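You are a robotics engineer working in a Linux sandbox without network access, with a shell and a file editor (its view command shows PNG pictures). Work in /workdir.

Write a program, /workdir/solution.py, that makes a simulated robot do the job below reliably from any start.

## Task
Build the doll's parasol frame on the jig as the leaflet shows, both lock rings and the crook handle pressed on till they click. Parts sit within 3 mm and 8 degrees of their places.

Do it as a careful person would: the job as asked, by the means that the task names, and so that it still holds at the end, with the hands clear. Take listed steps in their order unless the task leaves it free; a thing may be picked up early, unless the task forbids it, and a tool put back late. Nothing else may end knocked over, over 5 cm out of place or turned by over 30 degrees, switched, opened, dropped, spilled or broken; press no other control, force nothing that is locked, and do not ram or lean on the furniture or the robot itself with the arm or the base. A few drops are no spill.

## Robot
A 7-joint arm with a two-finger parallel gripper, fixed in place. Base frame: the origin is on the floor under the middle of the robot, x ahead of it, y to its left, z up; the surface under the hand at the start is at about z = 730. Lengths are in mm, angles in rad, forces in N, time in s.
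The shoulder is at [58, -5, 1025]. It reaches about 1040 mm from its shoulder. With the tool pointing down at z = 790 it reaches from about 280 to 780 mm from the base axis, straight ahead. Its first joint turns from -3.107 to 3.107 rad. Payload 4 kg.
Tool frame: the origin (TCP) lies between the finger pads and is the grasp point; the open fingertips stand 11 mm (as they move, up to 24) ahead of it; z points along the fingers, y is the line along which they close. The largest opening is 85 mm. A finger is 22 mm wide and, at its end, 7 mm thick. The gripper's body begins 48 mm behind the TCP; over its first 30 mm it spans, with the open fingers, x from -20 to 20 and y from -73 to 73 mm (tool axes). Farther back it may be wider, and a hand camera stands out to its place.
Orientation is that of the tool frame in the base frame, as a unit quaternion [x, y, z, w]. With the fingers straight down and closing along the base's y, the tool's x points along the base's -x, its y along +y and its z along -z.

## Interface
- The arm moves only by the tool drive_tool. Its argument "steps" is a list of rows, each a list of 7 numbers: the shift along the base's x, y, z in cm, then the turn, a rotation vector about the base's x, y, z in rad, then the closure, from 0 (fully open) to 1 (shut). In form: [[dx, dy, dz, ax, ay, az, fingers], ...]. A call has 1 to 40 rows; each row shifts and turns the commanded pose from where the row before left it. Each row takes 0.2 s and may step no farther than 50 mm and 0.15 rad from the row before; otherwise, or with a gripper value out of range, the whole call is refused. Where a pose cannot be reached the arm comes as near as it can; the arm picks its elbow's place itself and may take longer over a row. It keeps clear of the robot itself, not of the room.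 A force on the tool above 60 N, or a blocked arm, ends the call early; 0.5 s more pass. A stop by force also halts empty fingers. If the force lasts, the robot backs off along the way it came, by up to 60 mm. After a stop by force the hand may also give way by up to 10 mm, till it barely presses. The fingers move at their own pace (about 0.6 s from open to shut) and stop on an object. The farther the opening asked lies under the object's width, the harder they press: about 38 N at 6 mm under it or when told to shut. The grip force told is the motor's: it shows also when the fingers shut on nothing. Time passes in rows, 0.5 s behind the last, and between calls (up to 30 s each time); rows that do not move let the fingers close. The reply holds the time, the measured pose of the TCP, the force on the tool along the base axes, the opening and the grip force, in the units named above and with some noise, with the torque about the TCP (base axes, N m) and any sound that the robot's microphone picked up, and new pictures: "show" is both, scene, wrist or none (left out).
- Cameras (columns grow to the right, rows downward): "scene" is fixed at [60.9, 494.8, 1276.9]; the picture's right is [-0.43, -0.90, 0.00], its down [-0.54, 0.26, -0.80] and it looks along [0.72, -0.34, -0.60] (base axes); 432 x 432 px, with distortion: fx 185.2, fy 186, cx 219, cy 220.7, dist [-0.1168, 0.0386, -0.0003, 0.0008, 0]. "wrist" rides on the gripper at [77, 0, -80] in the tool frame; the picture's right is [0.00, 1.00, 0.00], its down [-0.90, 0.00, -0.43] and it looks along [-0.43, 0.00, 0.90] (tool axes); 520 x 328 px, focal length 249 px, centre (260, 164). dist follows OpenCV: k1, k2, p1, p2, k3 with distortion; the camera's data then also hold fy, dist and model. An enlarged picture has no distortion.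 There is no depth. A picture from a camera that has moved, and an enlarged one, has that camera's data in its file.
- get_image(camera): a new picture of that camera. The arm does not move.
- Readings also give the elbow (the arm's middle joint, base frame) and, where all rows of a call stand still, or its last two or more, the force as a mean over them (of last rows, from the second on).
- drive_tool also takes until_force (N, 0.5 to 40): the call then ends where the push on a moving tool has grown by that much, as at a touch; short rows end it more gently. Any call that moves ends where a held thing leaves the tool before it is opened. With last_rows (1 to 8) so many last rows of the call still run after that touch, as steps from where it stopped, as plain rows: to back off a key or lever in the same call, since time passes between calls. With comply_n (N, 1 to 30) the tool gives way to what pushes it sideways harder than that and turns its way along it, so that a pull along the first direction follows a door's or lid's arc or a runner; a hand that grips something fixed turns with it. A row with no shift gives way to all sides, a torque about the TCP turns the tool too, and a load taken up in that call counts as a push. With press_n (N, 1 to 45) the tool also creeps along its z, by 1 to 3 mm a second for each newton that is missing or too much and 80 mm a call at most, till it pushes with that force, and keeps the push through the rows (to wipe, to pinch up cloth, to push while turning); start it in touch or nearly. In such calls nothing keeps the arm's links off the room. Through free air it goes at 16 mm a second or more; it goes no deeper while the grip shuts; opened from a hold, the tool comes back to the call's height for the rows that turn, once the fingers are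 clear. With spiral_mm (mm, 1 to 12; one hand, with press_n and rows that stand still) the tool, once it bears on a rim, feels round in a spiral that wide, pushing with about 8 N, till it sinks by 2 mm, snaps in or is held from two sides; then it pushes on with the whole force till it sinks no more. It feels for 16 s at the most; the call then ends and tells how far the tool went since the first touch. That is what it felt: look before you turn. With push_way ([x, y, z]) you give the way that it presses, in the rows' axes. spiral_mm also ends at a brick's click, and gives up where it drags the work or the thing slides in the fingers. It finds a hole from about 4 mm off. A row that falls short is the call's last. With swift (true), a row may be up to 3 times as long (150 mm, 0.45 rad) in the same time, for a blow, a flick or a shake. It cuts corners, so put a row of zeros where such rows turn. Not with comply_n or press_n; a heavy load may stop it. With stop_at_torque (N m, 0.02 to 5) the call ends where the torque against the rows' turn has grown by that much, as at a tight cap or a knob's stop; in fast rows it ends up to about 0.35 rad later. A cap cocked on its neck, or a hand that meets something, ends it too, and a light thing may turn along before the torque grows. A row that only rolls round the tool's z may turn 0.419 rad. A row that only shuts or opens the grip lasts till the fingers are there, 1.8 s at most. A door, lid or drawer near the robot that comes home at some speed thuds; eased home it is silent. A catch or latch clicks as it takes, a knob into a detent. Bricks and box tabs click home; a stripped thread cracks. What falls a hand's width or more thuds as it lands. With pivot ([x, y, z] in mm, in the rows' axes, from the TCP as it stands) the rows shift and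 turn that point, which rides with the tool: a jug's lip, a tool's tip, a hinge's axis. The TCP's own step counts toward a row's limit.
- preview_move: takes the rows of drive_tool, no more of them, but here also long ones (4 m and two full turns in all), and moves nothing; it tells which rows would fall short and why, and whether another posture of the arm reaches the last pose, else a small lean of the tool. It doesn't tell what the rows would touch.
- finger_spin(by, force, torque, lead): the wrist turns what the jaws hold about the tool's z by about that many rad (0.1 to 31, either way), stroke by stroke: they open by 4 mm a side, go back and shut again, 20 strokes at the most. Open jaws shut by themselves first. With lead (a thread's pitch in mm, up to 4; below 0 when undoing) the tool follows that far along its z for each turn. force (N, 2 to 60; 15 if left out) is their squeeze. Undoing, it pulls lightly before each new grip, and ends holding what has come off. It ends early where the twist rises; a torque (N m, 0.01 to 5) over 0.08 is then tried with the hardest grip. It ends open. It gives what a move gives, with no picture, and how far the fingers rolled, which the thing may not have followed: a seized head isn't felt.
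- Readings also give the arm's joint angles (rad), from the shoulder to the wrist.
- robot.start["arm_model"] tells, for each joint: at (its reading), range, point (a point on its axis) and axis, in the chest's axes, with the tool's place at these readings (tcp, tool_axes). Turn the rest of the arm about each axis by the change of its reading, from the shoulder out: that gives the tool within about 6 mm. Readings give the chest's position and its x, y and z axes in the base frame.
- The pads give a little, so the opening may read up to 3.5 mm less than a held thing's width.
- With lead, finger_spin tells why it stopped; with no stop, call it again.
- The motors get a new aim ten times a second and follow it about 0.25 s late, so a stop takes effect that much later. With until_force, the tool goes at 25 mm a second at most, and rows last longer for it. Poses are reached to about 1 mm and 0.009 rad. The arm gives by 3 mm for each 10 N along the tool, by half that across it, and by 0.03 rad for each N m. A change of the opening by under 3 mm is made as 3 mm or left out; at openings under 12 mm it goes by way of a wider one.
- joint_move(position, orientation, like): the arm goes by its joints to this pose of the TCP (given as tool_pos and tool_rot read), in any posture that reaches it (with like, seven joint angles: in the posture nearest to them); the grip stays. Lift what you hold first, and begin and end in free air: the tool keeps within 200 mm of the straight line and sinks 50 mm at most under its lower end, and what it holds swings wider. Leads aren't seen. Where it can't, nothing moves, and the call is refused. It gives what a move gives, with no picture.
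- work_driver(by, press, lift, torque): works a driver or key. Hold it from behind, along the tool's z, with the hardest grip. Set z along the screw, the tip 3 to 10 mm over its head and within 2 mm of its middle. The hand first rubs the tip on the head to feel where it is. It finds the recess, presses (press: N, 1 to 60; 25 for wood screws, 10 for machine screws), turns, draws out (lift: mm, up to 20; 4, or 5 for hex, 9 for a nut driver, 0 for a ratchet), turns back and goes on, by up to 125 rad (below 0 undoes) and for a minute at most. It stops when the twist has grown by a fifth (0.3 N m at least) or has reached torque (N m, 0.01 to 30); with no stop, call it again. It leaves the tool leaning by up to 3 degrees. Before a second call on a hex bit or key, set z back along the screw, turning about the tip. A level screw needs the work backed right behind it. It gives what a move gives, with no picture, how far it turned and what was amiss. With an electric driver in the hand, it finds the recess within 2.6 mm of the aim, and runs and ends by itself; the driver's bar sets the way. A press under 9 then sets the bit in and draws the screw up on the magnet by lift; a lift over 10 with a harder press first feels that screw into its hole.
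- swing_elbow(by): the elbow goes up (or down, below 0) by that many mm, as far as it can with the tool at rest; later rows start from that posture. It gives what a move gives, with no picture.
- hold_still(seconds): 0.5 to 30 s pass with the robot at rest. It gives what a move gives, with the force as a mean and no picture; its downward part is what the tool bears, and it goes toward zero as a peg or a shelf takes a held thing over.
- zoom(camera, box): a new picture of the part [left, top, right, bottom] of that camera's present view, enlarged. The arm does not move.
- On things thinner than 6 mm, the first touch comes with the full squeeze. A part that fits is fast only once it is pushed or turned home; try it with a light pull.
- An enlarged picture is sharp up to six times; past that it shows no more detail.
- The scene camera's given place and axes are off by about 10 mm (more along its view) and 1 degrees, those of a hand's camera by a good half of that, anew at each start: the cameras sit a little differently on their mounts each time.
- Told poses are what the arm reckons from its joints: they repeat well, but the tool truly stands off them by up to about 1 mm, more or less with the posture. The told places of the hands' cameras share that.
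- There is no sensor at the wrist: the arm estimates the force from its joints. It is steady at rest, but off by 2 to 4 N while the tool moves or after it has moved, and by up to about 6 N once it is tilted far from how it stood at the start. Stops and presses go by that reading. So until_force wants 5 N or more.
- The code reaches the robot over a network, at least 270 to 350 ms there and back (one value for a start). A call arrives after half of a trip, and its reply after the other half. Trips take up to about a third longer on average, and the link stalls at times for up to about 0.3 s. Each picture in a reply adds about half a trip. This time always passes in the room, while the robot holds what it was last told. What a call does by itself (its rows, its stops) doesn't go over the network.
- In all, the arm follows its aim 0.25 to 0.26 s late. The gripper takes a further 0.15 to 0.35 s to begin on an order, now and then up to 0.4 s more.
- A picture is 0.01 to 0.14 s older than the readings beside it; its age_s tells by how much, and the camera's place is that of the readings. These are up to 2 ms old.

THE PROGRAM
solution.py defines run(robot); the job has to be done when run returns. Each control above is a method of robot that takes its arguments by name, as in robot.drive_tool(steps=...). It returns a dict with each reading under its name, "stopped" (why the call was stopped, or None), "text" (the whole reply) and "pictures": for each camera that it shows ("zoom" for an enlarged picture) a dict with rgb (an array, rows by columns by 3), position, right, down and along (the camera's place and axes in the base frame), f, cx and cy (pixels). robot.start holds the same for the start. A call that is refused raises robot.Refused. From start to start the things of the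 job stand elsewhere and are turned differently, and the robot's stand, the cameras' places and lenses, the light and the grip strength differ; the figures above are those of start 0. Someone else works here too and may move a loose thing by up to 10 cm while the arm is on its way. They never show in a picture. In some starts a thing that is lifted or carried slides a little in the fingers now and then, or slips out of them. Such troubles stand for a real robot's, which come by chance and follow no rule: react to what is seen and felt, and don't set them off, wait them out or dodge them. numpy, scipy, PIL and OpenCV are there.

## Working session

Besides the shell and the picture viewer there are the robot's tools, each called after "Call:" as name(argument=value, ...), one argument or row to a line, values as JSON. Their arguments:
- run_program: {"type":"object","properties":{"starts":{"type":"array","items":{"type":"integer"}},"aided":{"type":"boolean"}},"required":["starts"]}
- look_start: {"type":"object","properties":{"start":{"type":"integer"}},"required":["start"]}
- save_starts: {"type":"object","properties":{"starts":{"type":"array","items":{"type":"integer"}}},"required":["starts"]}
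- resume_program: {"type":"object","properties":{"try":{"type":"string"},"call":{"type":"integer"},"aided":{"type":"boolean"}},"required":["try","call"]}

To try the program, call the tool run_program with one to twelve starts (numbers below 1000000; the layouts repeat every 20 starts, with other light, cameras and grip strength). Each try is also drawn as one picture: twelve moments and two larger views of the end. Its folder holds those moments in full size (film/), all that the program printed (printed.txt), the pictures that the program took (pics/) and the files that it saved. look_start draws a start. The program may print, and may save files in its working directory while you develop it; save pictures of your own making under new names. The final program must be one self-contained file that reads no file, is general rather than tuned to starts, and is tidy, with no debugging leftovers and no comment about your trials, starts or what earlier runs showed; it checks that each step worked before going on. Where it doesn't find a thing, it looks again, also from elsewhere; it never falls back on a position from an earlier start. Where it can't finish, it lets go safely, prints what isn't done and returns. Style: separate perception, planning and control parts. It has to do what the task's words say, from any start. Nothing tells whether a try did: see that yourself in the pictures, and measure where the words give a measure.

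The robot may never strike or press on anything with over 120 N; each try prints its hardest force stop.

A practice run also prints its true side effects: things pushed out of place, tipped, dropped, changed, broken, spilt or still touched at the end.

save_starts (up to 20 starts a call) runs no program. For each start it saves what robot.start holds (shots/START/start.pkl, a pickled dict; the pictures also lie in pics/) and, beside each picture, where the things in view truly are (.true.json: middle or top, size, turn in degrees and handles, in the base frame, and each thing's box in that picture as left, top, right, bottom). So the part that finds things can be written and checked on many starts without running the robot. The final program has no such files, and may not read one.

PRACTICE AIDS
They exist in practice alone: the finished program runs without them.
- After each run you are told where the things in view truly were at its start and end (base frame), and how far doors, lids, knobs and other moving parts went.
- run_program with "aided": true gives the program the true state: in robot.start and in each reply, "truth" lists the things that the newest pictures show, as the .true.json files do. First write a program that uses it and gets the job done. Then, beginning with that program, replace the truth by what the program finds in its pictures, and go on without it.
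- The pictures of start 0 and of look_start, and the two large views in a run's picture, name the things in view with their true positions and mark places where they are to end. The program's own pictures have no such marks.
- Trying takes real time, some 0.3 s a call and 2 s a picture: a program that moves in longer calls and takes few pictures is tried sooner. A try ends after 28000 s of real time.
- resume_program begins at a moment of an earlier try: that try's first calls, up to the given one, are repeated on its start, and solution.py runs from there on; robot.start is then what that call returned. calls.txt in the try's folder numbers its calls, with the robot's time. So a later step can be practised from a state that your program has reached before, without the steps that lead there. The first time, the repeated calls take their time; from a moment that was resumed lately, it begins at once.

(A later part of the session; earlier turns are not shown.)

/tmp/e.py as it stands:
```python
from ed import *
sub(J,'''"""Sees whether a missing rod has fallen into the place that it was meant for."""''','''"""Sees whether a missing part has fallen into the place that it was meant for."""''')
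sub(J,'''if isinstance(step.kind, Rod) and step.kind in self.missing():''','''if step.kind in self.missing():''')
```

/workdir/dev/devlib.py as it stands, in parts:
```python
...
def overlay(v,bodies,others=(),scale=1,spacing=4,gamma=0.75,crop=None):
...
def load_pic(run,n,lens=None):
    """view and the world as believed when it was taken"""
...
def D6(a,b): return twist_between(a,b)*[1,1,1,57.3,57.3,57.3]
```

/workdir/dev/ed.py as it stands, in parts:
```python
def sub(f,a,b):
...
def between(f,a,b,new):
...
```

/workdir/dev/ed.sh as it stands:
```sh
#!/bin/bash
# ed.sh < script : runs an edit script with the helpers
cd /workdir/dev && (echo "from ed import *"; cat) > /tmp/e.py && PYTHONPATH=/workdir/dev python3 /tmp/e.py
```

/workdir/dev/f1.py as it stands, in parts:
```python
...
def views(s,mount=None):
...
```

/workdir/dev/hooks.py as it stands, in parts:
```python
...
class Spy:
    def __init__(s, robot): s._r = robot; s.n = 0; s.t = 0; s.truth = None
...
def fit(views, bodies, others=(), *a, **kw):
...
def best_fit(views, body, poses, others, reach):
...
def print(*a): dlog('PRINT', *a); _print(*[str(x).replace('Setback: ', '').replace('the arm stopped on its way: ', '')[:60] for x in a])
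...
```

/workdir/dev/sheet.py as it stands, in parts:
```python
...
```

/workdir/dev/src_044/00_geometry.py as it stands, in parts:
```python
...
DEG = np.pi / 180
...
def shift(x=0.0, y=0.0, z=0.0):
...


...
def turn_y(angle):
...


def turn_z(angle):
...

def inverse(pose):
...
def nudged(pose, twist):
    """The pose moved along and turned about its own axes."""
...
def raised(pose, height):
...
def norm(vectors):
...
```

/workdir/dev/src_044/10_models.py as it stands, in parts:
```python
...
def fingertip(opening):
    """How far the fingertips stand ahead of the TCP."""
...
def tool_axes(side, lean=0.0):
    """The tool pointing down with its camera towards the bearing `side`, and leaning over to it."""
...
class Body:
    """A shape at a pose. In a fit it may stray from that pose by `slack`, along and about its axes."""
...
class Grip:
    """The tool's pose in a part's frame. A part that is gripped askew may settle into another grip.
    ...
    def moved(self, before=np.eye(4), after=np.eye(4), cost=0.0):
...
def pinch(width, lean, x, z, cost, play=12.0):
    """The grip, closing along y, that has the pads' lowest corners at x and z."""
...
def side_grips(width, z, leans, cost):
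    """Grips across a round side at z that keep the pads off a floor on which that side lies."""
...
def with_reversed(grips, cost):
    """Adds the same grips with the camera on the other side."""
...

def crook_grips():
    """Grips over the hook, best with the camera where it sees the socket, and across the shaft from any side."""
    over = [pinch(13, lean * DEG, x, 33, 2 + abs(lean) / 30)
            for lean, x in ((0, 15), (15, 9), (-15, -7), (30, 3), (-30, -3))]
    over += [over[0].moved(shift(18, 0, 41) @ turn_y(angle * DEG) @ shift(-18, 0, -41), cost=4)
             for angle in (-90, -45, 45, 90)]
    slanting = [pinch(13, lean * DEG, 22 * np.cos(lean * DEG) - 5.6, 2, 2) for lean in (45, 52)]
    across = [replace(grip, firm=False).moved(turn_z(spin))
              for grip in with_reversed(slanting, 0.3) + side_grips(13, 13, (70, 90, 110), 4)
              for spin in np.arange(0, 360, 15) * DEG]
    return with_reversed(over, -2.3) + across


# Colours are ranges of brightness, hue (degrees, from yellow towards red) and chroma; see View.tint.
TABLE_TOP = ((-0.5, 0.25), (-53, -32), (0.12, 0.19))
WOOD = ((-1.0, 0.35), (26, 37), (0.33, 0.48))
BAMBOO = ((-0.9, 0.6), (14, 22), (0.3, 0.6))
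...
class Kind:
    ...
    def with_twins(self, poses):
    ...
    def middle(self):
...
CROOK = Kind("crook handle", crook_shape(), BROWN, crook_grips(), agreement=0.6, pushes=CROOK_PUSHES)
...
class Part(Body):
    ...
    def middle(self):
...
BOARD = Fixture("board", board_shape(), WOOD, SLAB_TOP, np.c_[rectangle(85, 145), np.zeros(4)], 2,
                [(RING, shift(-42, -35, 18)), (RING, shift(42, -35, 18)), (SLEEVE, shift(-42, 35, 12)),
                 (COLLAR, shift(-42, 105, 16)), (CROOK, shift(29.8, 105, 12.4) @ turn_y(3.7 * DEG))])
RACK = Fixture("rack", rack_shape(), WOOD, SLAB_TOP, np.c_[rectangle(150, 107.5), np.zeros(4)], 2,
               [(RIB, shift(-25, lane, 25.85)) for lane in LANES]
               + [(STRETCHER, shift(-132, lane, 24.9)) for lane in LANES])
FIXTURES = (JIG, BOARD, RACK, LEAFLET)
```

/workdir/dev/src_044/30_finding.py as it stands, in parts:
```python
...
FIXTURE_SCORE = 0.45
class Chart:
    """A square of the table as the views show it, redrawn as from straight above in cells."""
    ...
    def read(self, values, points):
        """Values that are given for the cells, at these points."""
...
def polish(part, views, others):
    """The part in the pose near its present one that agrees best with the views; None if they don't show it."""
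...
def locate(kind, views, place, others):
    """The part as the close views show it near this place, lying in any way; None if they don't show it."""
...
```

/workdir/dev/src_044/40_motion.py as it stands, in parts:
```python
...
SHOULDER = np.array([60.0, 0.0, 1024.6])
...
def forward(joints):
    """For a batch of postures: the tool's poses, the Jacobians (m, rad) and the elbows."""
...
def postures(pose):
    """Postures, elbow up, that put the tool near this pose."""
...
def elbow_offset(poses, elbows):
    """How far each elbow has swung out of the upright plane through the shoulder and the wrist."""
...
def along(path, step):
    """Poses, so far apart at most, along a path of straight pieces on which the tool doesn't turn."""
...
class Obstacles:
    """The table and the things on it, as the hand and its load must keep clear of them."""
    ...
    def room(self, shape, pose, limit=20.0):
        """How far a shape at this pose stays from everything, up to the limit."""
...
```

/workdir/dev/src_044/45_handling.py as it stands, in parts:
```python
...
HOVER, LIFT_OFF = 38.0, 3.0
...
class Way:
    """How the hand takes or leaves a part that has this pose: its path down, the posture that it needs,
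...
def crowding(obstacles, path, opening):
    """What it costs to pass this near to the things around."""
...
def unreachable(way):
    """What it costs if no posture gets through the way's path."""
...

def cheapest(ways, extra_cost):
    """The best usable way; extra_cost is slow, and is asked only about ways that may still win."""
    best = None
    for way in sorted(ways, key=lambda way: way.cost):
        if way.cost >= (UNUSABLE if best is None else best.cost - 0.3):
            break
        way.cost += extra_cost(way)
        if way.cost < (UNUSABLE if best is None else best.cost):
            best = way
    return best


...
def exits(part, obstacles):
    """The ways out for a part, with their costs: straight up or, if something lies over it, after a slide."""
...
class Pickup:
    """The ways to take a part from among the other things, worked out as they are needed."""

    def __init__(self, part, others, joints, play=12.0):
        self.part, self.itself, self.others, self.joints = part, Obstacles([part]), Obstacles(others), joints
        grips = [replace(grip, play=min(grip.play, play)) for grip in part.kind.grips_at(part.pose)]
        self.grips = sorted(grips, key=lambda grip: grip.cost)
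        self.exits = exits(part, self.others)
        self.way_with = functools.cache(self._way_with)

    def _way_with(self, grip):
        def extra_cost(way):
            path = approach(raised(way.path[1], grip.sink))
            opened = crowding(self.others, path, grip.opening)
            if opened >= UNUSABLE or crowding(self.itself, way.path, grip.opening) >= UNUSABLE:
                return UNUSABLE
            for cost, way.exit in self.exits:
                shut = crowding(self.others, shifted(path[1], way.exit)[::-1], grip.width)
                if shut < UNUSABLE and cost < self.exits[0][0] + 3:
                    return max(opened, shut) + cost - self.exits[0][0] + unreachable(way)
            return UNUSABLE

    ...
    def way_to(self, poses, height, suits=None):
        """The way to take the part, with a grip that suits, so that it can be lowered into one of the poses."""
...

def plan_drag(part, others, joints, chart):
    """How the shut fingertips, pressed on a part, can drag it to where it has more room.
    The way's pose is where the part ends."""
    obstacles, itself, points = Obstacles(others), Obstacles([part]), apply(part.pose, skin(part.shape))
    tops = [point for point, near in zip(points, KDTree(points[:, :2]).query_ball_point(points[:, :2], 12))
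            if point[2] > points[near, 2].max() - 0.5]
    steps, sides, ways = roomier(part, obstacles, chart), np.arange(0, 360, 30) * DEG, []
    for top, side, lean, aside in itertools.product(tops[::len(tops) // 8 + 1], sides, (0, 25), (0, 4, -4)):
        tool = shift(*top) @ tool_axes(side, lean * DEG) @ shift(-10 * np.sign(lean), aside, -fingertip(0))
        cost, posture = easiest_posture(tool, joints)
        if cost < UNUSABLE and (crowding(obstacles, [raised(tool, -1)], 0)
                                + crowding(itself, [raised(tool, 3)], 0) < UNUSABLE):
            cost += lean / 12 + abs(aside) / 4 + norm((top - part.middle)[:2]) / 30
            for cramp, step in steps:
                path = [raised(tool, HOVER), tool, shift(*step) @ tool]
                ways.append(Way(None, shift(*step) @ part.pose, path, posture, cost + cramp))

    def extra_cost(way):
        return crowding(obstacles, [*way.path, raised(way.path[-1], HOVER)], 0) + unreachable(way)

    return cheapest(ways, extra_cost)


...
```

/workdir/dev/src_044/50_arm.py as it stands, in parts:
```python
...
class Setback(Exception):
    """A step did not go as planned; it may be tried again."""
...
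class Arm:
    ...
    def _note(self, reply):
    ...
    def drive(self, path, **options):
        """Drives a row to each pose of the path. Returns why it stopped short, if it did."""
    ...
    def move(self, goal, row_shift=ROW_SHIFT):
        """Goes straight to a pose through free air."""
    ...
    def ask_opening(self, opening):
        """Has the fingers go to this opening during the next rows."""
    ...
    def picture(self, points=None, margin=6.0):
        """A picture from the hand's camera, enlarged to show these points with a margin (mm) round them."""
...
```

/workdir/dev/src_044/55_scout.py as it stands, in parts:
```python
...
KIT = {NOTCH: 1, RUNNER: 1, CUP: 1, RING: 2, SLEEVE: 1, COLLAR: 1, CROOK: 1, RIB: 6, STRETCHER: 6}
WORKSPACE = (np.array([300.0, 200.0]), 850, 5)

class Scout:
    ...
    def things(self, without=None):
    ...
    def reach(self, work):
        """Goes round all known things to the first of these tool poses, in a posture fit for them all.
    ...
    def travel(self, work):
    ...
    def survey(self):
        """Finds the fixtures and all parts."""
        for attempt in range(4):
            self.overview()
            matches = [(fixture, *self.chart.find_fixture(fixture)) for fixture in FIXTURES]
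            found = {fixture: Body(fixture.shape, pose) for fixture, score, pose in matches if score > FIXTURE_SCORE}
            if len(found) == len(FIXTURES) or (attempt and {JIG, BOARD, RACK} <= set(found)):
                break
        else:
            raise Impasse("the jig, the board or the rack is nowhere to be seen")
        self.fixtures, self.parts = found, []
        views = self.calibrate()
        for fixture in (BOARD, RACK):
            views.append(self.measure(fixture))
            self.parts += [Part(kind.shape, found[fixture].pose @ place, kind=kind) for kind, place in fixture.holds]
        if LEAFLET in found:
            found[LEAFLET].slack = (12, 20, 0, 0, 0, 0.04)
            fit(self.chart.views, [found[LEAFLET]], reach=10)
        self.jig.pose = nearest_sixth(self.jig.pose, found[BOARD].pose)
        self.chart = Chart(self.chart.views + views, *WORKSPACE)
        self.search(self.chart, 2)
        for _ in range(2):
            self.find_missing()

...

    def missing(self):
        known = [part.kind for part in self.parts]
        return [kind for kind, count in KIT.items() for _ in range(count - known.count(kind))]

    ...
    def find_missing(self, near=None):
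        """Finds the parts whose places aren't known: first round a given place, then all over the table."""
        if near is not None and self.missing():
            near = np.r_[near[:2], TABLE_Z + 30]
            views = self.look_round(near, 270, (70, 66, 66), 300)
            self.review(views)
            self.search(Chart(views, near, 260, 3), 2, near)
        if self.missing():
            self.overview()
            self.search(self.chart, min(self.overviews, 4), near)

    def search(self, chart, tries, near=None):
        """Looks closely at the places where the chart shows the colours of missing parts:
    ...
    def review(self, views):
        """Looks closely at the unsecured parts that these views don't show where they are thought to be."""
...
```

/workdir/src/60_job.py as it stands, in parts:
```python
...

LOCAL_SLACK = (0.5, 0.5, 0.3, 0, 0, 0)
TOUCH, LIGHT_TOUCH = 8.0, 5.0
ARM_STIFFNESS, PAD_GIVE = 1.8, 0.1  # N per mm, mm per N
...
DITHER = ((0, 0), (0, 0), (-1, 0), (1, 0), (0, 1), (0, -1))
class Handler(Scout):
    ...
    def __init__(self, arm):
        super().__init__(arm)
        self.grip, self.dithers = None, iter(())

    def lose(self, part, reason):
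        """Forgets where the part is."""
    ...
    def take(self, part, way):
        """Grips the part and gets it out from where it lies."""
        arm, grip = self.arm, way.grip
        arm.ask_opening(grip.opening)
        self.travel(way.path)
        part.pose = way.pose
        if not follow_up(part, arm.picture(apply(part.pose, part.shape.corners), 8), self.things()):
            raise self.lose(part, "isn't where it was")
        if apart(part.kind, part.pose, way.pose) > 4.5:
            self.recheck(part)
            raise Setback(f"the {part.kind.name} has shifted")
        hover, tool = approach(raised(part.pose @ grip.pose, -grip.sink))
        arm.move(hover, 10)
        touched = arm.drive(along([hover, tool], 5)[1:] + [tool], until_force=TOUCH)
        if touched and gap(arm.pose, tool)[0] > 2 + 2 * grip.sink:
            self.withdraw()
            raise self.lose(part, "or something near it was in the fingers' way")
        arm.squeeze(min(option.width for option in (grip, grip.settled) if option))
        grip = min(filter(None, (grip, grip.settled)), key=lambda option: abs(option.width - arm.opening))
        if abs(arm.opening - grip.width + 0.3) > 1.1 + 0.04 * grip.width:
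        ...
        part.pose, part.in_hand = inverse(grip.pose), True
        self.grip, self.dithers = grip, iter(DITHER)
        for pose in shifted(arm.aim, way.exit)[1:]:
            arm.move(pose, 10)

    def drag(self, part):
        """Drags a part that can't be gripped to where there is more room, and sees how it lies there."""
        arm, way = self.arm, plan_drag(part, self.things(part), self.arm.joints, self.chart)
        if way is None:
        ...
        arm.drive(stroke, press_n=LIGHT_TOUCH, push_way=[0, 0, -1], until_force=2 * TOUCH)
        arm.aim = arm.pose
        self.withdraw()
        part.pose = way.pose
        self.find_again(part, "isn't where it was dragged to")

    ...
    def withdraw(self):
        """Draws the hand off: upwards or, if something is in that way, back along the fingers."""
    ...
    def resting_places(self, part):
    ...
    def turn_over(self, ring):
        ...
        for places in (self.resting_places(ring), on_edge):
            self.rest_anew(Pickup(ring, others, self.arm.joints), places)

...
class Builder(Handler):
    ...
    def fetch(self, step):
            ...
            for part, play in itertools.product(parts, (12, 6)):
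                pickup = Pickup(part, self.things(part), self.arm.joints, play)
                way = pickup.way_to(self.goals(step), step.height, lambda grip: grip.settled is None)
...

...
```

```bash
cd /workdir && dev/ed.sh <<'E'
sub(O,'''UNUSABLE = 1e3
''','''MAST = np.array([-65.0, 165.0])
UNUSABLE = 1e3
''')
sub(O,'''def strain(joints''','''def mast_distance(elbows):
    """How far each upper arm passes from the mast on the robot's stand."""
    arms, mast = (elbows - SHOULDER)[:, :2], MAST - SHOULDER[:2]
    shares = np.clip(arms @ mast / np.maximum(norm(arms) ** 2, 1), 0, 1)
    return norm(mast - shares[:, None] * arms)


def strain(joints''')
sub(O,'''(elbow_offset(poses, elbows) / 260) ** 4
''','''(elbow_offset(poses, elbows) / 260) ** 4
    cost += (np.maximum(90 - mast_distance(elbows), 0) / 11) ** 3
''')
sub(A,'''                self.aim = self.pose
                return self.reply["stopped"] or "out of reach"
''','''                self.aim, reason = self.pose, self.reply["stopped"] or "out of reach"
                if "robot's body" in self.reply["text"]:
                    self._free_elbow()
                return reason
''')
between(A,'''        if route.swap and not stopped:''','''        if stopped:
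            raise Setback(f"the arm stopped on its way: {stopped}")
        return True''','''        if route.swap and not stopped:
            if not self._swap(*route.swap):
                return False
            stopped = self.reply["stopped"] or self.drive(route.last)
''')
sub(A,'''    def centre_elbow(''','''    def _swap(self, pose, like):
        """Goes to a pose by the joints, into the posture that is most like the given one, unless that is refused."""
        place, quaternion = pose[:3, 3].tolist(), Rotation.from_matrix(pose[:3, :3]).as_quat().tolist()
        try:
            self._note(self.robot.joint_move(position=place, orientation=quaternion, like=like.tolist()))
        except self.robot.Refused:
            return False
        self.aim = self.pose if self.reply["stopped"] else pose
        return True

    def _free_elbow(self):
        """Takes the elbow a little away from the robot's own body; the tool ends where it is."""
        options = postures(self.pose)
        if len(options):
            costs = strain(options, *forward(options)) + 4 * np.abs(options - self.joints).max(1)
            self._swap(self.pose, options[costs.argmin()])

    def centre_elbow(''')
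sub(S,'''            self.travel([shift(*place) @ tool_axes(side + np.pi / 2, -25 * DEG)])
            views.append(self.arm.picture())
''','''            if self.reach([shift(*place) @ tool_axes(side + np.pi / 2, -25 * DEG)]):
                views.append(self.arm.picture())
        if not views:
            raise Setback("there is no free route")
''')
E
cat dev/ed.py; sed -n '/def follow/,/def _swap/p' src/50_arm.py; grep -n "locate crook\|polish crook\|drag\|Setback" runs/047_start15/log.txt | tail -40 | cut -c1-170
```

```text
def sub(f,a,b):
    f='/workdir/'+f; s=open(f).read(); assert s.count(a)==1,(f,s.count(a),a); open(f,'w').write(s.replace(a,b))
def between(f,a,b,new):
    f='/workdir/'+f; s=open(f).read(); i=s.index(a); j=s.index(b,i) if b else len(s); open(f,'w').write(s[:i]+new+s[j:])
G,M,P,F,O,H,A,S,J=['src/'+n for n in ('00_geometry.py','10_models.py','20_fitting.py','30_finding.py','40_motion.py','45_handling.py','50_arm.py','55_scout.py','60_job.py')]
D='dev/hooks.py'
    def follow(self, route):
        """Goes along a route. Tells whether it got through; it doesn't if the robot refuses the change of posture."""
        stopped = self.drive(route.first)
        if route.swap and not stopped:
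            if not self._swap(*route.swap):
                return False
            stopped = self.reply["stopped"] or self.drive(route.last)
        if stopped:
            raise Setback(f"the arm stopped on its way: {stopped}")
        return True

    def _swap(self, pose, like):
422:PRINT Setback: the lock ring slipped out of the fingers
496:PRINT Setback: the sleeve slipped out of the fingers
547:PRINT Setback: the runner slipped out of the fingers
575:PRINT Setback: the arm stopped on its way: stopped in row 12: the held thing left the tool; the commanded pose is now the measured one
747:PRINT Setback: the stretcher slipped out of the fingers
833:PRINT Setback: the lock ring slipped out of the fingers
906:PRINT Setback: the tip cup slipped out of the fingers
953:PRINT Setback: the collar slipped out of the fingers
976:fit179 polish crook handle none mid [353.14 425.17 947.97] up [ 0.08 -0.06  0.99] moved 10 cpu 0.9 | 0.32/0.31 rival 0.29/11 0.29/9
988:PRINT Setback: the arm stopped on its way: stopped in row 10: the held thing left the tool; the commanded pose is now the measured one
1003:fit181 locate crook handle FOUND mid [623.28 285.38 748.42] up [-0.05 -1.    0.01] cpu 10.8 | 0.77/0.64/0* 0.76/0.55/10 0.67/0.47/8 0.67/0.42/12 0.66/0.53/10 0.64/0.
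1006:fit182 polish crook handle FOUND mid [623.34 285.15 748.95] up [-0.04 -1.   -0.01] moved 1 cpu 1.6 | 0.80/0.64 rival 0.71/5 0.71/4
1008:>> drag 
1019:fit183 locate crook handle FOUND mid [619.49 287.32 744.53] up [-0.32 -0.95  0.04] cpu 11.5 | 0.90/0.67/1 0.90/0.68/0* 0.80/0.59/7 0.74/0.57/17 0.73/0.51/19 0.70/0.4
1022:fit184 polish crook handle FOUND mid [619.45 287.34 744.91] up [-0.28 -0.96  0.01] moved 2 cpu 1.3 | 0.86/0.64 rival 0.80/10 0.79/10
1023:>> drag 
1034:fit185 locate crook handle FOUND mid [618.99 288.81 748.7 ] up [-0.04 -1.    0.02] cpu 13.3 | 0.79/0.65/0* 0.79/0.65/0 0.78/0.64/0 0.78/0.64/0 0.75/0.55/7 0.75/0.61/
1037:fit186 polish crook handle FOUND mid [619.03 288.48 749.53] up [-0.   -1.   -0.01] moved 2 cpu 1.2 | 0.80/0.63 rival 0.75/3 0.70/5
1038:>> drag 
1049:fit187 locate crook handle FOUND mid [617.04 269.13 748.89] up [ 0.01 -1.   -0.06] cpu 15.9 | 0.86/0.62/7 0.86/0.62/6 0.85/0.62/0* 0.85/0.62/6 0.83/0.63/1 0.80/0.48/
1052:fit188 polish crook handle FOUND mid [617.89 269.02 748.87] up [-0.03 -1.    0.01] moved 2 cpu 1.8 | 0.79/0.61 rival 0.70/7 0.46/65
1062:PRINT Setback: the crook handle or something near it was in the fingers' way
1076:fit190 locate crook handle FOUND mid [618.33 269.09 749.22] up [-0.04 -1.   -0.01] cpu 10.0 | 0.81/0.65/0* 0.78/0.63/3 0.76/0.54/5 0.74/0.53/11 0.74/0.54/11 0.68/0.5
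1079:fit191 polish crook handle FOUND mid [617.97 268.96 749.59] up [-0.02 -1.   -0.02] moved 1 cpu 2.3 | 0.82/0.62 rival 0.76/4 0.74/4
1090:PRINT Setback: the crook handle or something near it was in the fingers' way
1104:fit193 locate crook handle FOUND mid [618.04 269.17 746.28] up [ 0.19 -0.98  0.03] cpu 9.1 | 0.74/0.44/12 0.68/0.44/10 0.67/0.50/0* 0.66/0.48/8 0.65/0.48/8 0.65/0.49
1107:fit194 polish crook handle FOUND mid [618.   268.74 749.53] up [-0.02 -1.   -0.01] moved 8 cpu 1.3 | 0.78/0.62 rival 0.76/3 0.72/4
1118:PRINT Setback: the crook handle or something near it was in the fingers' way
1132:fit196 locate crook handle FOUND mid [618.11 268.81 748.83] up [-0.01 -1.    0.02] cpu 10.0 | 0.79/0.64/0* 0.79/0.63/1 0.72/0.48/5 0.70/0.52/7 0.70/0.47/12 0.69/0.40
1135:fit197 polish crook handle FOUND mid [618.15 268.82 749.43] up [-0.02 -1.   -0.02] moved 2 cpu 1.4 | 0.79/0.63 rival 0.71/6 0.70/6
1146:PRINT Setback: the crook handle or something near it was in the fingers' way
1160:fit199 locate crook handle FOUND mid [616.55 271.39 749.34] up [-0.39 -0.9   0.18] cpu 8.2 | 0.81/0.63/17 0.71/0.43/0* 0.68/0.53/14 0.67/0.43/16 0.65/0.36/21 0.65/0.
1163:fit200 polish crook handle FOUND mid [618.2  268.92 749.34] up [-0.02 -1.   -0.02] moved 10 cpu 1.3 | 0.79/0.63 rival 0.76/3 0.69/5
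1174:PRINT Setback: the crook handle or something near it was in the fingers' way
1188:fit202 locate crook handle FOUND mid [617.83 268.83 749.03] up [ 0.01 -1.    0.03] cpu 9.2 | 0.78/0.64/0* 0.72/0.55/16 0.70/0.53/8 0.68/0.39/17 0.68/0.53/4 0.68/0.53
1191:fit203 polish crook handle FOUND mid [617.97 269.08 749.26] up [-0.03 -1.   -0.01] moved 2 cpu 1.6 | 0.80/0.63 rival 0.74/3 0.72/3
1202:PRINT Setback: the crook handle or something near it was in the fingers' way
1216:fit205 locate crook handle FOUND mid [617.87 268.57 748.5 ] up [-0.01 -1.    0.03] cpu 8.8 | 0.78/0.62/0* 0.71/0.43/8 0.70/0.52/15 0.69/0.50/7 0.66/0.45/12 0.66/0.37
1219:fit206 polish crook handle FOUND mid [618.1  268.81 749.33] up [-0.03 -1.   -0.02] moved 2 cpu 1.7 | 0.79/0.62 rival 0.75/3 0.71/4
1230:PRINT Setback: the crook handle or something near it was in the fingers' way
```

```bash
cd /workdir && dev/ed.sh <<'E'
between(M,'def crook_grips():','''

# Colours are''','''def crook_grips():
    """Grips over the hook, best with the camera where it sees the socket, across the shaft from any side,
    and, for a crook that lies flat, round both the shaft and the hook's end."""
    over = [pinch(13, lean * DEG, x, 33, 2 + abs(lean) / 30)
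            for lean, x in ((0, 15), (15, 9), (-15, -7), (30, 3), (-30, -3))]
    over += [over[0].moved(shift(18, 0, 41) @ turn_y(angle * DEG) @ shift(-18, 0, -41), cost=4)
             for angle in (-90, -45, 45, 90)]
    slanting = [pinch(13, lean * DEG, 22 * np.cos(lean * DEG) - 5.6, 2, 2) for lean in (45, 52)]
    across = [grip.moved(turn_z(spin)) for grip in with_reversed(slanting, 0.3) + side_grips(13, 13, (70, 90, 110), 4)
              for spin in np.arange(0, 360, 15) * DEG]
    flat = [Grip(shift(x, 0, z) @ turn_z(side * np.pi / 2) @ tool_axes(0, np.pi / 2) @ shift(z=5 - fingertip(width)),
                 width, 7) for x, z, width in ((0, 25, 13), (18, 40, 48.9)) for side in (1, -1)]
    return with_reversed(over, -2.3) + [replace(grip, firm=False) for grip in across + with_reversed(flat, 0.3)]
''')
sub(H,'''def cheapest(ways, extra_cost):''','''def letdown(way, failures):
    """What it costs to bring the fingers to where they have failed before."""
    tool = way.path[1]
    count = sum(norm((tool - other)[:3, 3]) < 8 and abs(tool[:3, 1] @ other[:3, 1]) > 0.9 for other in failures)
    return (0, 2.5, UNUSABLE)[min(count, 2)]


def cheapest(ways, extra_cost):''')
sub(H,'''    def __init__(self, part, others, joints, play=12.0):
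        self.part, self.itself, self.others, self.joints = part, Obstacles([part]), Obstacles(others), joints
''','''    def __init__(self, part, others, joints, failures, play=12.0):
        self.part, self.itself, self.others = part, Obstacles([part]), Obstacles(others)
        self.joints, self.failures = joints, failures
''')
sub(H,'''cost - self.exits[0][0] + unreachable(way)
''','''cost - self.exits[0][0] + letdown(way, self.failures) + unreachable(way)
''')
sub(H,'def plan_drag(part, others, joints, chart):','def plan_drag(part, others, joints, failures, chart):')
sub(H,'''        return crowding(obstacles, [*way.path, raised(way.path[-1], HOVER)], 0) + unreachable(way)
''','''        path = [*way.path, raised(way.path[-1], HOVER)]
        return crowding(obstacles, path, 0) + letdown(way, failures) + unreachable(way)
''')
sub(J,'''        self.grip, self.dithers = None, iter(())
''','''        self.grip, self.dithers, self.failures = None, iter(()), []
''')
sub(J,'''        arm.move(hover, 10)
        touched =''','''        arm.move(hover, 10)
        self.failures.append(way.path[1])
        touched =''')
sub(J,'''        self.grip, self.dithers = grip, iter(DITHER)
''','''        self.grip, self.dithers, self.failures = grip, iter(DITHER), []
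''')
between(J,'''        arm, way = self.arm, plan_drag(''','''        arm.aim = arm.pose
        self.withdraw()
        part.pose = way.pose''','''        arm, way = self.arm, plan_drag(part, self.things(part), self.arm.joints, self.failures, self.chart)
        if way is None:
            raise self.lose(part, "lies where it can't be gripped")
        hover, start, end = way.path
        arm.ask_opening(0)
        self.travel(way.path)
        self.failures.append(start)
        arm.drive(along([hover, raised(start, -3)], 4)[1:], until_force=LIGHT_TOUCH)
        first, stroke = arm.aim, along([arm.aim, end @ inverse(start) @ arm.aim], 4)
        for piece in ([first] * 3, *(stroke[k:k + 3] for k in range(1, len(stroke), 3))):
            stopped = arm.drive(piece, press_n=LIGHT_TOUCH, push_way=[0, 0, -1], until_force=2 * TOUCH)
            if stopped or abs(arm.pose[2, 3] - start[2, 3]) > 3.5:  # The fingertips are caught, or have slid off.
                break
''')
sub(J,'''        arm.aim = arm.pose
        self.withdraw()
        part.pose = way.pose''','''        arm.aim, part.pose = arm.pose, shift(*(arm.pose - first)[:2, 3]) @ part.pose
        self.withdraw()''')
sub(J,'Pickup(ring, others, self.arm.joints)','Pickup(ring, others, self.arm.joints, self.failures)')
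sub(J,'Pickup(part, self.things(part), self.arm.joints, play)','Pickup(part, self.things(part), self.arm.joints, self.failures, play)')
sub(H,'''    """How the shut fingertips, pressed on a part, can drag it to where it has more room.
    The way's pose is where the part ends."""''','''    """How the shut fingertips, pressed on a part, can drag it to where it has more room."""''')
sub(H,'Way(None, shift(*step) @ part.pose, path,','Way(None, part.pose, path,')
sub(S,'''    def missing(self):''','''    def track_slab(self, slab, views):
        """Follows the board or the rack if these views show that it has been pushed."""
        others, known = self.things(slab), Body(slab.shape, slab.pose, LOCAL_SLACK)
        fit(views, [known], others, 2)
        if 0 < known.score < FIXTURE_SCORE:
            seen = Body(slab.shape, slab.pose, (6, 6, 0, 0, 0, 0.05))
            starts = [slab.pose @ shift(x, y) for x, y in itertools.product((0, -14, 14), repeat=2)]
            best_fit(views, seen, starts, others, 8)
            if seen.score > max(FIXTURE_SCORE, known.score + 0.1) and seen.evidence > 3:
                slab.pose = seen.pose

    def missing(self):''')
sub(S,'''            self.review(views)
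            self.search(Chart(views, near''','''            for fixture in (BOARD, RACK):
                self.track_slab(self.fixtures[fixture], views)
            self.review(views)
            self.search(Chart(views, near''')
sub(J,'LOCAL_SLACK = (0.5, 0.5, 0.3, 0, 0, 0)\n','')
sub(S,'WORKSPACE =','LOCAL_SLACK = (0.5, 0.5, 0.3, 0, 0, 0)\nWORKSPACE =')
E
grep -n "CHANCE_SCORE =" src/*.py; grep -n "pic[0-9]* \|Setback\|^>> " runs/047_start15/log.txt | sed -n '/^98[0-9]/,$p' | cut -c1-110 | head -50; grep -n "Pickup\|plan_drag" dev/hooks.py dev/drop*.py
```

```text
src/20_fitting.py:12:CHANCE_SCORE = 0.25
980:  pic166 #556 zoom 2.9 view-aim [ 1.27 -1.24 -0.73] q [ 0.26  1.05 -0.44  0.89  0.33  1.28  1.76]
988:PRINT Setback: the arm stopped on its way: stopped in row 10: the held thing left the tool; the commanded 
989:>> recover 
990:>> forget crook handle [-14.  -0.  25.]
993:  pic167 #564 zoom 1.0 view-aim [-0.64 -0.56  0.23] q [ 0.51  0.74 -0.29  1.15  0.29  1.34  1.02]
995:  pic168 #566 zoom 1.0 view-aim [-0.21 -0.7  -0.24] q [ 0.23  0.63 -0.69  1.49  0.56  1.04  2.35]
997:  pic169 #568 zoom 1.0 view-aim [ 0.42 -0.65 -0.72] q [ 0.65  0.65  0.35  1.32 -0.41  1.21 -1.52]
998:>> identify crook handle [[617.0, 272.0, 748.0]]
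1000:  pic170 #570 zoom 1.9 view-aim [-0.18 -0.83 -0.22] q [ 0.65  0.88  0.48  1.12 -0.49  1.19 -1.98]
1002:  pic171 #572 zoom 1.9 view-aim [1.1  0.83 0.02] q [ 0.46  0.81 -0.25  1.27  0.51  1.03  1.74]
1005:  pic172 #574 zoom 2.1 view-aim [ 1.26 -0.03  0.32] q [ 0.44  0.88 -0.03  1.05  0.04  1.23  0.57]
1007:>> advance ========== 19 crook handle
1008:>> drag 
1013:>> forget crook handle [595. 285. 749.]
1014:>> identify crook handle [[595.0, 285.0, 749.0]]
1016:  pic173 #580 zoom 1.9 view-aim [-0.76  0.06 -3.54] q [ 0.52  0.9   0.08  1.01 -0.06  1.34  0.07]
1018:  pic174 #582 zoom 1.9 view-aim [-1.76 -0.03 -3.64] q [ 0.58  0.89 -0.14  1.09  0.41  1.25  1.27]
1021:  pic175 #584 zoom 2.1 view-aim [ 0.23 -0.92 -3.1 ] q [ 0.73  0.76  0.54  1.46 -0.67  0.83 -2.3 ]
1023:>> drag 
1028:>> forget crook handle [591. 287. 745.]
1029:>> identify crook handle [[591.0, 287.0, 745.0]]
1031:  pic176 #590 zoom 1.9 view-aim [ 0.5  -1.08  0.46] q [ 0.7   0.84  0.46  1.2  -0.47  1.13 -2.02]
1033:  pic177 #592 zoom 1.9 view-aim [-1.33 -1.74  0.83] q [ 0.38  0.76 -0.42  1.43  0.65  0.93  1.83]
1036:  pic178 #594 zoom 2.1 view-aim [-1.13 -0.87  0.02] q [ 0.55  1.14 -0.1   0.53  0.28  1.68  0.71]
1038:>> drag 
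1043:>> forget crook handle [601. 221. 750.]
1044:>> identify crook handle [[601.0, 221.0, 750.0]]
1046:  pic179 #600 zoom 1.9 view-aim [-1.52 -2.55 -3.77] q [ 0.38  0.84  0.02  1.13 -0.03  1.27 -0.1 ]
1048:  pic180 #602 zoom 1.9 view-aim [-0.95 -2.35 -4.3 ] q [ 0.39  0.76  0.3   1.38 -0.57  1.05 -1.45]
1051:  pic181 #604 zoom 2.1 view-aim [-1.2  -2.45 -3.75] q [ 0.34  0.78 -0.41  1.38  0.64  0.93  1.9 ]
1053:>> take crook handle at [618. 269. 749.] up [-0.03 -1.    0.01] w 13.0 at [ -0. -21.   5.] z [0.   0.94 0
1055:  pic182 #606 zoom 2.7 view-aim [-1.22 -2.29 -4.1 ] q [ 0.21  1.33 -0.56  0.42  0.31  1.73  2.34]
1060:>> forget crook handle [618. 269. 747.]
1062:PRINT Setback: the crook handle or something near it was in the fingers' way
1063:>> recover 
1066:  pic183 #612 zoom 1.0 view-aim [-0.28 -0.75  0.32] q [ 0.21  0.8  -0.58  1.11  0.49  1.26  2.38]
1068:  pic184 #614 zoom 1.0 view-aim [-0.18  0.18 -0.26] q [ 0.5   0.95 -0.18  0.7   0.29  1.59  0.95]
1070:  pic185 #616 zoom 1.0 view-aim [-0.92 -0.74 -0.34] q [ 0.4   0.81  0.17  0.99 -0.3   1.36 -1.52]
1071:>> identify crook handle [[603.0, 266.0, 734.0]]
1073:  pic186 #618 zoom 1.9 view-aim [-0.96 -0.71 -0.35] q [ 0.63  0.84  0.39  1.23 -0.4   1.06 -2.28]
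1075:  pic187 #620 zoom 1.9 view-aim [-0.12 -0.03 -1.17] q [ 0.33  1.03 -0.04  0.8  -0.18  1.49 -0.84]
1078:  pic188 #622 zoom 2.1 view-aim [-0.3  -0.56 -0.47] q [ 0.49  0.92 -0.26  1.04  0.51  1.28  1.27]
1080:>> advance ========== 19 crook handle
1081:>> take crook handle at [618. 269. 750.] up [-0.02 -1.   -0.02] w 13.0 at [ -0. -21.   5.] z [0.   0.94 0
1083:  pic189 #624 zoom 3.5 view-aim [ 0.09  0.32 -0.32] q [ 0.29  1.24 -0.09  0.53 -0.1   1.64 -0.68]
1088:>> forget crook handle [617. 269. 749.]
1090:PRINT Setback: the crook handle or something near it was in the fingers' way
1091:>> recover 
1094:  pic190 #630 zoom 1.0 view-aim [-0.02 -0.25 -0.32] q [ 0.39  0.87  0.02  0.85 -0.11  1.46 -1.15]
1096:  pic191 #632 zoom 1.0 view-aim [-0.53 -0.51 -0.79] q [ 0.62  0.67  0.39  1.29 -0.35  1.08 -2.54]
```

```bash
cd /workdir && python3 - <<'E'
import glob,re,numpy as np
for f in sorted(glob.glob('runs/03[6-9]*/log.txt')+glob.glob('runs/04*/log.txt')):
    L=open(f).read().split('\n'); big=[]
    for i,l in enumerate(L):
        k=re.search(r'(pic\d+).*view-aim \[(.*?)\]',l)
        if k:
            d=np.array(k.group(2).split(),float)
            if np.linalg.norm(d)>3: big.append((k.group(1),d.round(1).tolist()))
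    if big: print(f.split('/')[1],len(big),big[:4])
E
```

```text
037_start128 11 [('pic62', [-1.7, -2.5, -0.2]), ('pic99', [-2.7, 1.3, -0.0]), ('pic100', [-3.5, -0.1, -0.0]), ('pic101', [-3.7, -0.2, -0.2])]
037_start139 3 [('pic22', [2.3, 1.9, 0.8]), ('pic23', [2.6, 1.6, 1.0]), ('pic24', [3.1, 1.5, 1.3])]
039_start169 2 [('pic8', [2.0, 2.0, -1.2]), ('pic9', [1.9, 2.0, -1.4])]
040_start177 1 [('pic2', [1.3, 0.1, 10.0])]
047_start15 7 [('pic173', [-0.8, 0.1, -3.5]), ('pic174', [-1.8, -0.0, -3.6]), ('pic175', [0.2, -0.9, -3.1]), ('pic179', [-1.5, -2.6, -3.8])]
```

```bash
cd /workdir && grep -n -B4 -A8 "pic99 " runs/037_start128/log.txt | cut -c1-190; echo; grep -n -B3 -A4 "pic2 " runs/040_start177/log.txt | cut -c1-220; echo; grep -n -B5 -A6 "pic8 " runs/039_start169/log.txt | cut -c1-190; grep -n -A32 "pic101 " runs/037_start128/log.txt | grep "pic\|stopped" | cut -c1-150
```

```text
429-  #277 943.6s drive_tool16 up45  pos [644.5 468.6 932.6] F [-0.1  0.6  1.3] w 85.2  
430-  pic98 #278 zoom 1.0 view-aim [-0.91 -0.42 -0.41] q [ 0.78  0.92  0.34  0.87 -0.38  1.04 -2.84]
431-  #279 955.8s drive_tool40 up0  pos [553.6 442.8 933.3] F [-0.1  0.9  0.2] w 85.2  
432-  #280 959.8s drive_tool13 up0  pos [614.9 508.2 930.1] F [-0.1  1.  -0.3] w 85.2  
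433:  pic99 #281 zoom 1.0 view-aim [-2.7   1.32 -0.04] q [ 0.76  1.01 -0.37  0.73  0.71  1.22  2.04]
434-  #282 971.3s drive_tool40 up0  pos [614.9 397.6 928.8] F [ 0.9  0.9 -1. ] w 85.2  
435-  #283 974.1s drive_tool7 up0  pos [680.2 440.5 930.6] F [-0.5 -0.6  0.1] w 85.2  
436-  pic100 #284 zoom 1.0 view-aim [-3.5  -0.07 -0.04] q [ 0.46  1.12 -0.    0.45 -0.39  1.39 -2.  ]
437-fit64 review stretcher worth 1.10 edge 0.81 d [ 0.08 -0.05 -0.14  0.08  0.05  0.01]
438-fit65 review stretcher worth 1.06 edge 0.78 d [ 0.33  0.12 -0.29  0.19  0.2   0.09]
439-fit66 review stretcher worth 0.91 edge 0.69 d [ 0.17  0.19 -1.21 -0.   -0.57 -0.02]
440-fit67 review stretcher worth 0.75 edge 0.55 d [-0.87 -0.43  0.   -0.47 -0.07 -1.5 ]
441->> identify rib [[749.0, 340.0, 744.0], [889.0, 402.0, 733.0]]

8-<< lower ended -0.4 False
9-  #7 838.2s drive_tool7 up-1 {'until_force': 18} pos [ 355.   426.6 1001.6] F [-2.1 -3.2 16.6] w 0.0  heard: snap
10-  #8 839.6s drive_tool3 up0  pos [ 355.   426.6 1001.6] F [-2.1 -3.3 16.8] w 0.0  
11:  pic2 #9 zoom 2.7 view-aim [ 1.28  0.13 10.01] q [ 0.81  0.55 -0.28  1.29  0.15  1.32  1.25]
12-  #10 841.8s drive_tool4 up13  pos [ 353.5  426.7 1004.3] F [-1.3  0.1  0.3] w 0.0  
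13-  #11 843.6s drive_tool5 up29  pos [ 353.9  426.6 1033.6] F [-1.1  0.4 -0.3] w 0.0  
14-  #12 845.1s drive_tool1 up0  pos [ 353.9  426.5 1033.7] F [-1.   0.4 -0.1] w 40.0  
15-  pic3 #13 zoom 3.6 view-aim [-0.22 -0.19 -0.13] q [ 0.81  0.53 -0.28  1.21  0.15  1.42  1.25]

14-  #13 20.6s drive_tool7 up-0  pos [-167.7  513.3 1149.9] F [1.  0.1 1.5] w 85.0  
15-  pic7 #14 zoom 1.0 view-aim [ 0.02 -0.22  0.06] q [ 1.5   0.76 -0.85  0.66  0.12  1.8   1.34]
16-fit1 calibrate jig 0.76 d [-3.88  4.69  0.    0.    0.   -0.34]
17-  lens [-11.19  -1.57 -12.41   0.49   0.25   0.74] told [ 0.43  0.76 -0.42  0.06  0.09  0.01]
18-  #15 32.0s drive_tool40 up-2  pos [555.2 148.4 954.7] F [-0.6 -0.1  0.1] w 85.0  
19:  pic8 #16 zoom 1.0 view-aim [ 1.98  2.04 -1.2 ] q [ 0.2   0.55  0.25  1.52 -0.6   1.17 -1.29]
20-  #17 34.9s drive_tool8 up81  pos [ 584.8  138.7 1036.7] F [-0.6 -0.6 -0.9] w 85.0  
21-  pic9 #18 zoom 1.3 view-aim [ 1.86  1.95 -1.38] q [ 0.21  0.69  0.16  0.92 -0.29  1.7  -0.88]
22-  #19 39.0s drive_tool14 up-3  pos [557.8 172.4 948.1] F [ 1.1 -1.1  1.8] w 85.0  
23-  pic10 #20 zoom 1.0 view-aim [ 0.61  2.6  -1.03] q [ 0.36  0.84 -0.09  0.95  0.17  1.67  0.35]
24-  #21 42.7s drive_tool12 up6  pos [539.8 192.3 954.2] F [ 0.9 -2.2  1.7] w 85.0  
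25-  pic11 #22 zoom 1.0 view-aim [ 0.22  0.64 -0.28] q [ 0.5   0.62 -0.27  1.44  0.67  1.28  1.11]
443:  pic101 #286 zoom 2.1 view-aim [-3.72 -0.21 -0.19] q [ 0.3   1.16  0.01  0.66 -0.45  0.95 -2.21]
446-  pic102 #289 zoom 2.2 view-aim [-4.65  1.17 -0.44] q [ 0.59  1.26 -0.22  0.46  0.69  1.15  2.05]
451-  pic103 #292 zoom 5.6 view-aim [-4.3  -1.06 -0.46] q [ 0.39  1.08  0.11  0.47 -0.35  1.11 -2.64]
453-  pic104 #294 zoom 5.5 view-aim [ 0.82 -0.04  0.22] q [ 0.69  1.11  0.95  0.6  -0.99  1.13 -2.8 ]
457-  pic105 #296 zoom 1.0 view-aim [0.56 0.1  0.07] q [-0.42  0.3  -0.38  1.28 -0.32  1.66  1.74]
459-  pic106 #298 zoom 1.0 view-aim [0.54 0.26 0.26] q [-0.77  0.31 -0.18  1.25 -0.37  1.71  1.85]
461-  pic107 #300 zoom 1.0 view-aim [ 0.76  0.16 -0.11] q [-1.11  0.35  0.02  1.19 -0.41  1.76  1.92]
464-  pic108 #302 zoom 2.4 view-aim [ 0.01 -0.39 -0.43] q [-0.16  0.99  0.13  0.83 -0.04  1.61  0.25]
466-  pic109 #304 zoom 2.4 view-aim [-0.78 -0.69 -0.18] q [ 0.17  0.68  0.73  1.65 -0.77  0.82 -2.26]
470-  pic110 #306 zoom 2.3 view-aim [-0.47 -0.52  0.2 ] q [ 0.21  0.65  0.75  1.66 -0.74  0.83 -2.3 ]
472-  pic111 #308 zoom 2.3 view-aim [ 0.31  0.3  -0.33] q [-0.16  0.95  0.09  0.86 -0.02  1.6   0.22]
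```

```bash
cd /workdir && dev/ed.sh <<'E'
sub(A,'''        if norm(drift[:3]) < 3:
            self.aim = nudged(self.aim, 0.5 * drift)
''','''        self.aim = nudged(self.aim, np.clip(norm(drift[:3]) / 4, 0.5, 1) * drift)
''')
E
cd dev && cat > t60.py <<'E'
from devlib import *
run='047_start15'
for pics in ((167,168,169),(183,184,185),(190,191,192)):
    vs=[load_pic(run,n) for n in pics]; views=[v for v,_ in vs]; W=vs[-1][1]
    for f in (BOARD,RACK):
        slab=next(b for b in W if b.shape is f.shape)
        others=[b for b in W if b is not slab and not b.in_hand]
        t=time.time(); known=Body(slab.shape,slab.pose,LOCAL_SLACK); fit(views,[known],others,2)
        seen = Body(slab.shape, slab.pose, (6, 6, 0, 0, 0, 0.05))
        starts = [slab.pose @ shift(x, y) for x, y in itertools.product((0, -14, 14), repeat=2)]
        best_fit(views, seen, starts, others, 8)
        print(pics,f.name,'%.2f %.1f | %.2f %.1f'%(known.score,known.evidence,seen.score,seen.evidence),D6(slab.pose,seen.pose),'%.1fs'%(time.time()-t))
# crook grips
for n in (172,175,178,181):
    v,W=load_pic(run,n+1 if n==181 else n)
    print(n,[ (b.kind.name,b.middle.round()) for b in W if isinstance(b,Part) and b.kind is CROOK])
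E
python3 t60.py
```

```text
(167, 168, 169) board 0.76 16.1 | 0.76 16.2 [-0.01  0.22  0.    0.    0.    0.1 ] 1.4s
(167, 168, 169) rack 0.73 6.4 | 0.74 6.5 [ 2.5  -1.46  0.    0.    0.   -0.2 ] 1.7s
(183, 184, 185) board 0.14 -3.7 | 0.74 16.2 [  8.28 -12.68   0.     0.     0.    -3.15] 1.4s
(183, 184, 185) rack 0.70 4.5 | 0.73 4.7 [ 2.72 -2.06  0.    0.    0.   -0.28] 2.0s
(190, 191, 192) board 0.15 -3.4 | 0.74 16.4 [  8.24 -12.78   0.     0.     0.    -3.27] 1.2s
(190, 191, 192) rack 0.00 0.0 | 0.00 0.0 [0. 0. 0. 0. 0. 0.] 0.1s
172 []
175 []
178 []
181 [('crook handle', array([618., 269., 749.]))]
```

```bash
cd /workdir/dev && cat > t61.py <<'E'
from devlib import *
run='047_start15'
vs=[load_pic(run,n) for n in (170,171,172)]; views=[v for v,_ in vs]; W=vs[-1][1]
part=locate(CROOK,views[:2],np.array([617,272,748.]),W); part=polish(part,views,W); print(part.middle,part.pose[:3,:3])
q=np.array([0.44,0.88,-0.03,1.05,0.04,1.23,0.57])
for play in (12,6):
    pk=Pickup(part,W,q,[],play)
    for g in pk.grips:
        w=pk.way_with(g)
        if w: print(play,'w',g.width,'cost',g.cost,w.cost,'at',g.pose[:3,3],'z',g.pose[:3,2],'exit',w.exit)
chart=Chart([load_pic(run,k)[0] for k in range(1,12)],*WORKSPACE)
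fx={f:next(b for b in W if b.shape is f.shape) for f in FIXTURES}
pk=Pickup(part,W,q,[],12)
for poses,suits in resting_places(CROOK,chart,fx,W):
    w=pk.way_to(CROOK.with_twins(poses),25,suits); print(len(poses), w and (w.grip.width,w.grip.pose[:3,3]))
    if w: break
im=overlay(views[1],[part],W,2); cv2.imwrite('s.png',im)
E
python3 t61.py
```

```text
[623.33 285.18 748.87] [[ 0.25 -0.   -0.97]
 [ 0.97 -0.05  0.25]
 [-0.05 -1.   -0.01]]
6 None
24 None
5 None
24 None
6 None
24 None
6 None
24 None
5 None
24 None
6 None
24 None
12 None
48 None
10 None
48 None
12 None
48 None
```

View /workdir/dev/s.png

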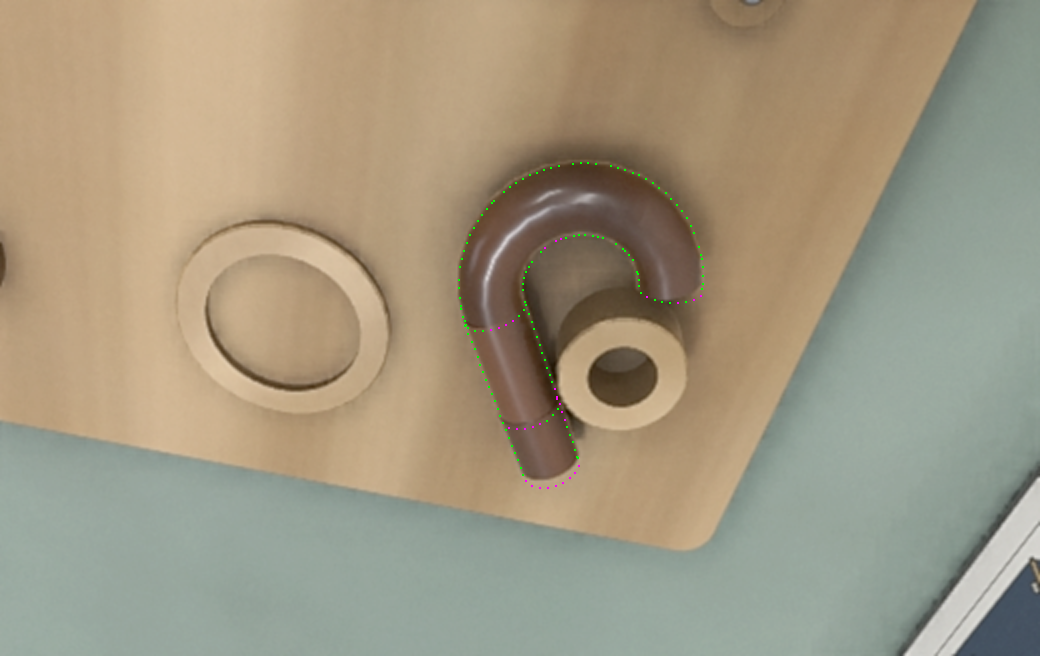

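```bash
cd /workdir && dev/ed.sh <<'E'
sub(M,'''@ tool_axes(0, np.pi / 2) @ shift(z=5 - fingertip(width)),
                 width, 7) for x, z, width in ((0, 25, 13), (18, 40, 48.9)) for side in (1, -1)]''','''@ tool_axes(0, np.pi / 2) @ shift(z=past - fingertip(width)),
                 width, 9 - past / 2)
            for x, z, width in ((0, 25, 13), (18, 40, 48.9)) for side in (1, -1) for past in (4.5, 2.5)]''')
E
cd dev && python3 t61.py
```

```text
[623.33 285.18 748.87] [[ 0.25 -0.   -0.97]
 [ 0.97 -0.05  0.25]
 [-0.05 -1.   -0.01]]
12 w 48.9 cost 6.75 0.4302042889245133 at [ 18.  -16.9  40. ] z [-0.  1. -0.] exit (array([ 0.,  0., 38.]),)
12 w 48.9 cost 7.05 0.5253755628042327 at [ 18.  -16.9  40. ] z [-0.  1. -0.] exit (array([ 0.,  0., 38.]),)
12 w 48.9 cost 7.75 0.4303334132895953 at [ 18.  -18.9  40. ] z [-0.  1. -0.] exit (array([ 0.,  0., 38.]),)
12 w 48.9 cost 8.05 0.5254164654628714 at [ 18.  -18.9  40. ] z [-0.  1. -0.] exit (array([ 0.,  0., 38.]),)
6 w 48.9 cost 6.75 0.4302042889245133 at [ 18.  -16.9  40. ] z [-0.  1. -0.] exit (array([ 0.,  0., 38.]),)
6 w 48.9 cost 7.05 0.5253755628042327 at [ 18.  -16.9  40. ] z [-0.  1. -0.] exit (array([ 0.,  0., 38.]),)
6 w 48.9 cost 7.75 0.4303334132895953 at [ 18.  -18.9  40. ] z [-0.  1. -0.] exit (array([ 0.,  0., 38.]),)
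6 w 48.9 cost 8.05 0.5254164654628714 at [ 18.  -18.9  40. ] z [-0.  1. -0.] exit (array([ 0.,  0., 38.]),)
6 (48.9, array([ 18. , -16.9,  40. ]))
```

```bash
cd /workdir && cat dev/r1.py; sed -n '/^def follow_in_hand/,/^def /p' src/30_finding.py; sed -n 560,575p runs/047_start15/calls.txt | cut -c1-100
```

```text
def run(robot):
    t=robot.start.get('time',0)
    try:
        if t<480:
            B=restore(robot,'042_start186',49); B.grip.firm=False
            for g in RING.grips+CROOK.grips: g.firm=False
            for _ in range(20): B.persist(B.advance)
        else:
            B=restore(robot,'027_start18',61)
            for p in B.parts:
                if p.kind is RING and p.pose[1,3]<-300: p.stray=True
            for _ in range(3): B.persist(B.advance)
    except Impasse as e: print(e)
    B.stand_clear(); print([s.kind.name for s in B.left][:3])
def follow_in_hand(part, view, others, width):
    """The pose to which a held part has slid or turned between the pads:
    its known pose, unless another one shows clearly better."""
    scale, across = view.scale_at(view.tool[:3, 3]), part.pose[1, :3]
    spin = slack_for(part.kind, (0, 0, 0, 0, 0, 0 if isinstance(part.kind, Rod) else 0.1))
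    part.slack = sliding_slack(part, across, 0.5, 0, 0.3) + spin
    loose, pads = sliding_slack(part, across, 4, 0.15) + spin, shift(z=fingertip(width) - 4)

    def slid(moves):
        return [shift(x, 0, z) @ pads @ turn_y(angle) @ inverse(pads) @ part.pose for x, z, angle in moves]

    near = slid([(0, 0, 0), (4, 0, 0), (-4, 0, 0), (0, 5, 0), (0, -4, 0)]), loose
    if part.kind is STRETCHER:  # The camera looks at its thin side, where only a slide along it shows well.
        near = [part.pose @ shift(x) for x in (0, 4, -4, 8, -8)], part.slack + (1.5, 0, 0, 0, 0, 0)
    far = slid(itertools.product((-8, 0, 8), (0, 5, 10), (-0.35, -0.17, 0, 0.17, 0.35))), loose
    firm, moved = (Body(part.shape, part.pose, part.slack, in_hand=True) for _ in range(2))
    for poses, slack in (near, far):
        if moved.score < 0.45:
            moved.slack = slack
            best_fit([view], moved, poses, others, 2.5 * scale)
    fit([view], [firm], others, 0.8 * scale)
    doubt = 0.035 + 0.012 * min(apart(part.kind, moved.pose, part.pose), 12)
    return moved.pose if moved.score > firm.score + doubt else part.pose


def slack_for(kind, slack):
560 1385.7 s drive_tool
561 1388.7 s drive_tool
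562 1390.5 s drive_tool
563 1392.8 s drive_tool
564 1393.1 s get_image
565 1397.2 s drive_tool
566 1397.5 s get_image
567 1406.1 s drive_tool
568 1406.5 s get_image
569 1409.1 s drive_tool
570 1409.5 s zoom
571 1417.8 s drive_tool
572 1418.2 s zoom
573 1433.2 s drive_tool
574 1433.5 s zoom
575 1438.5 s drive_tool
```

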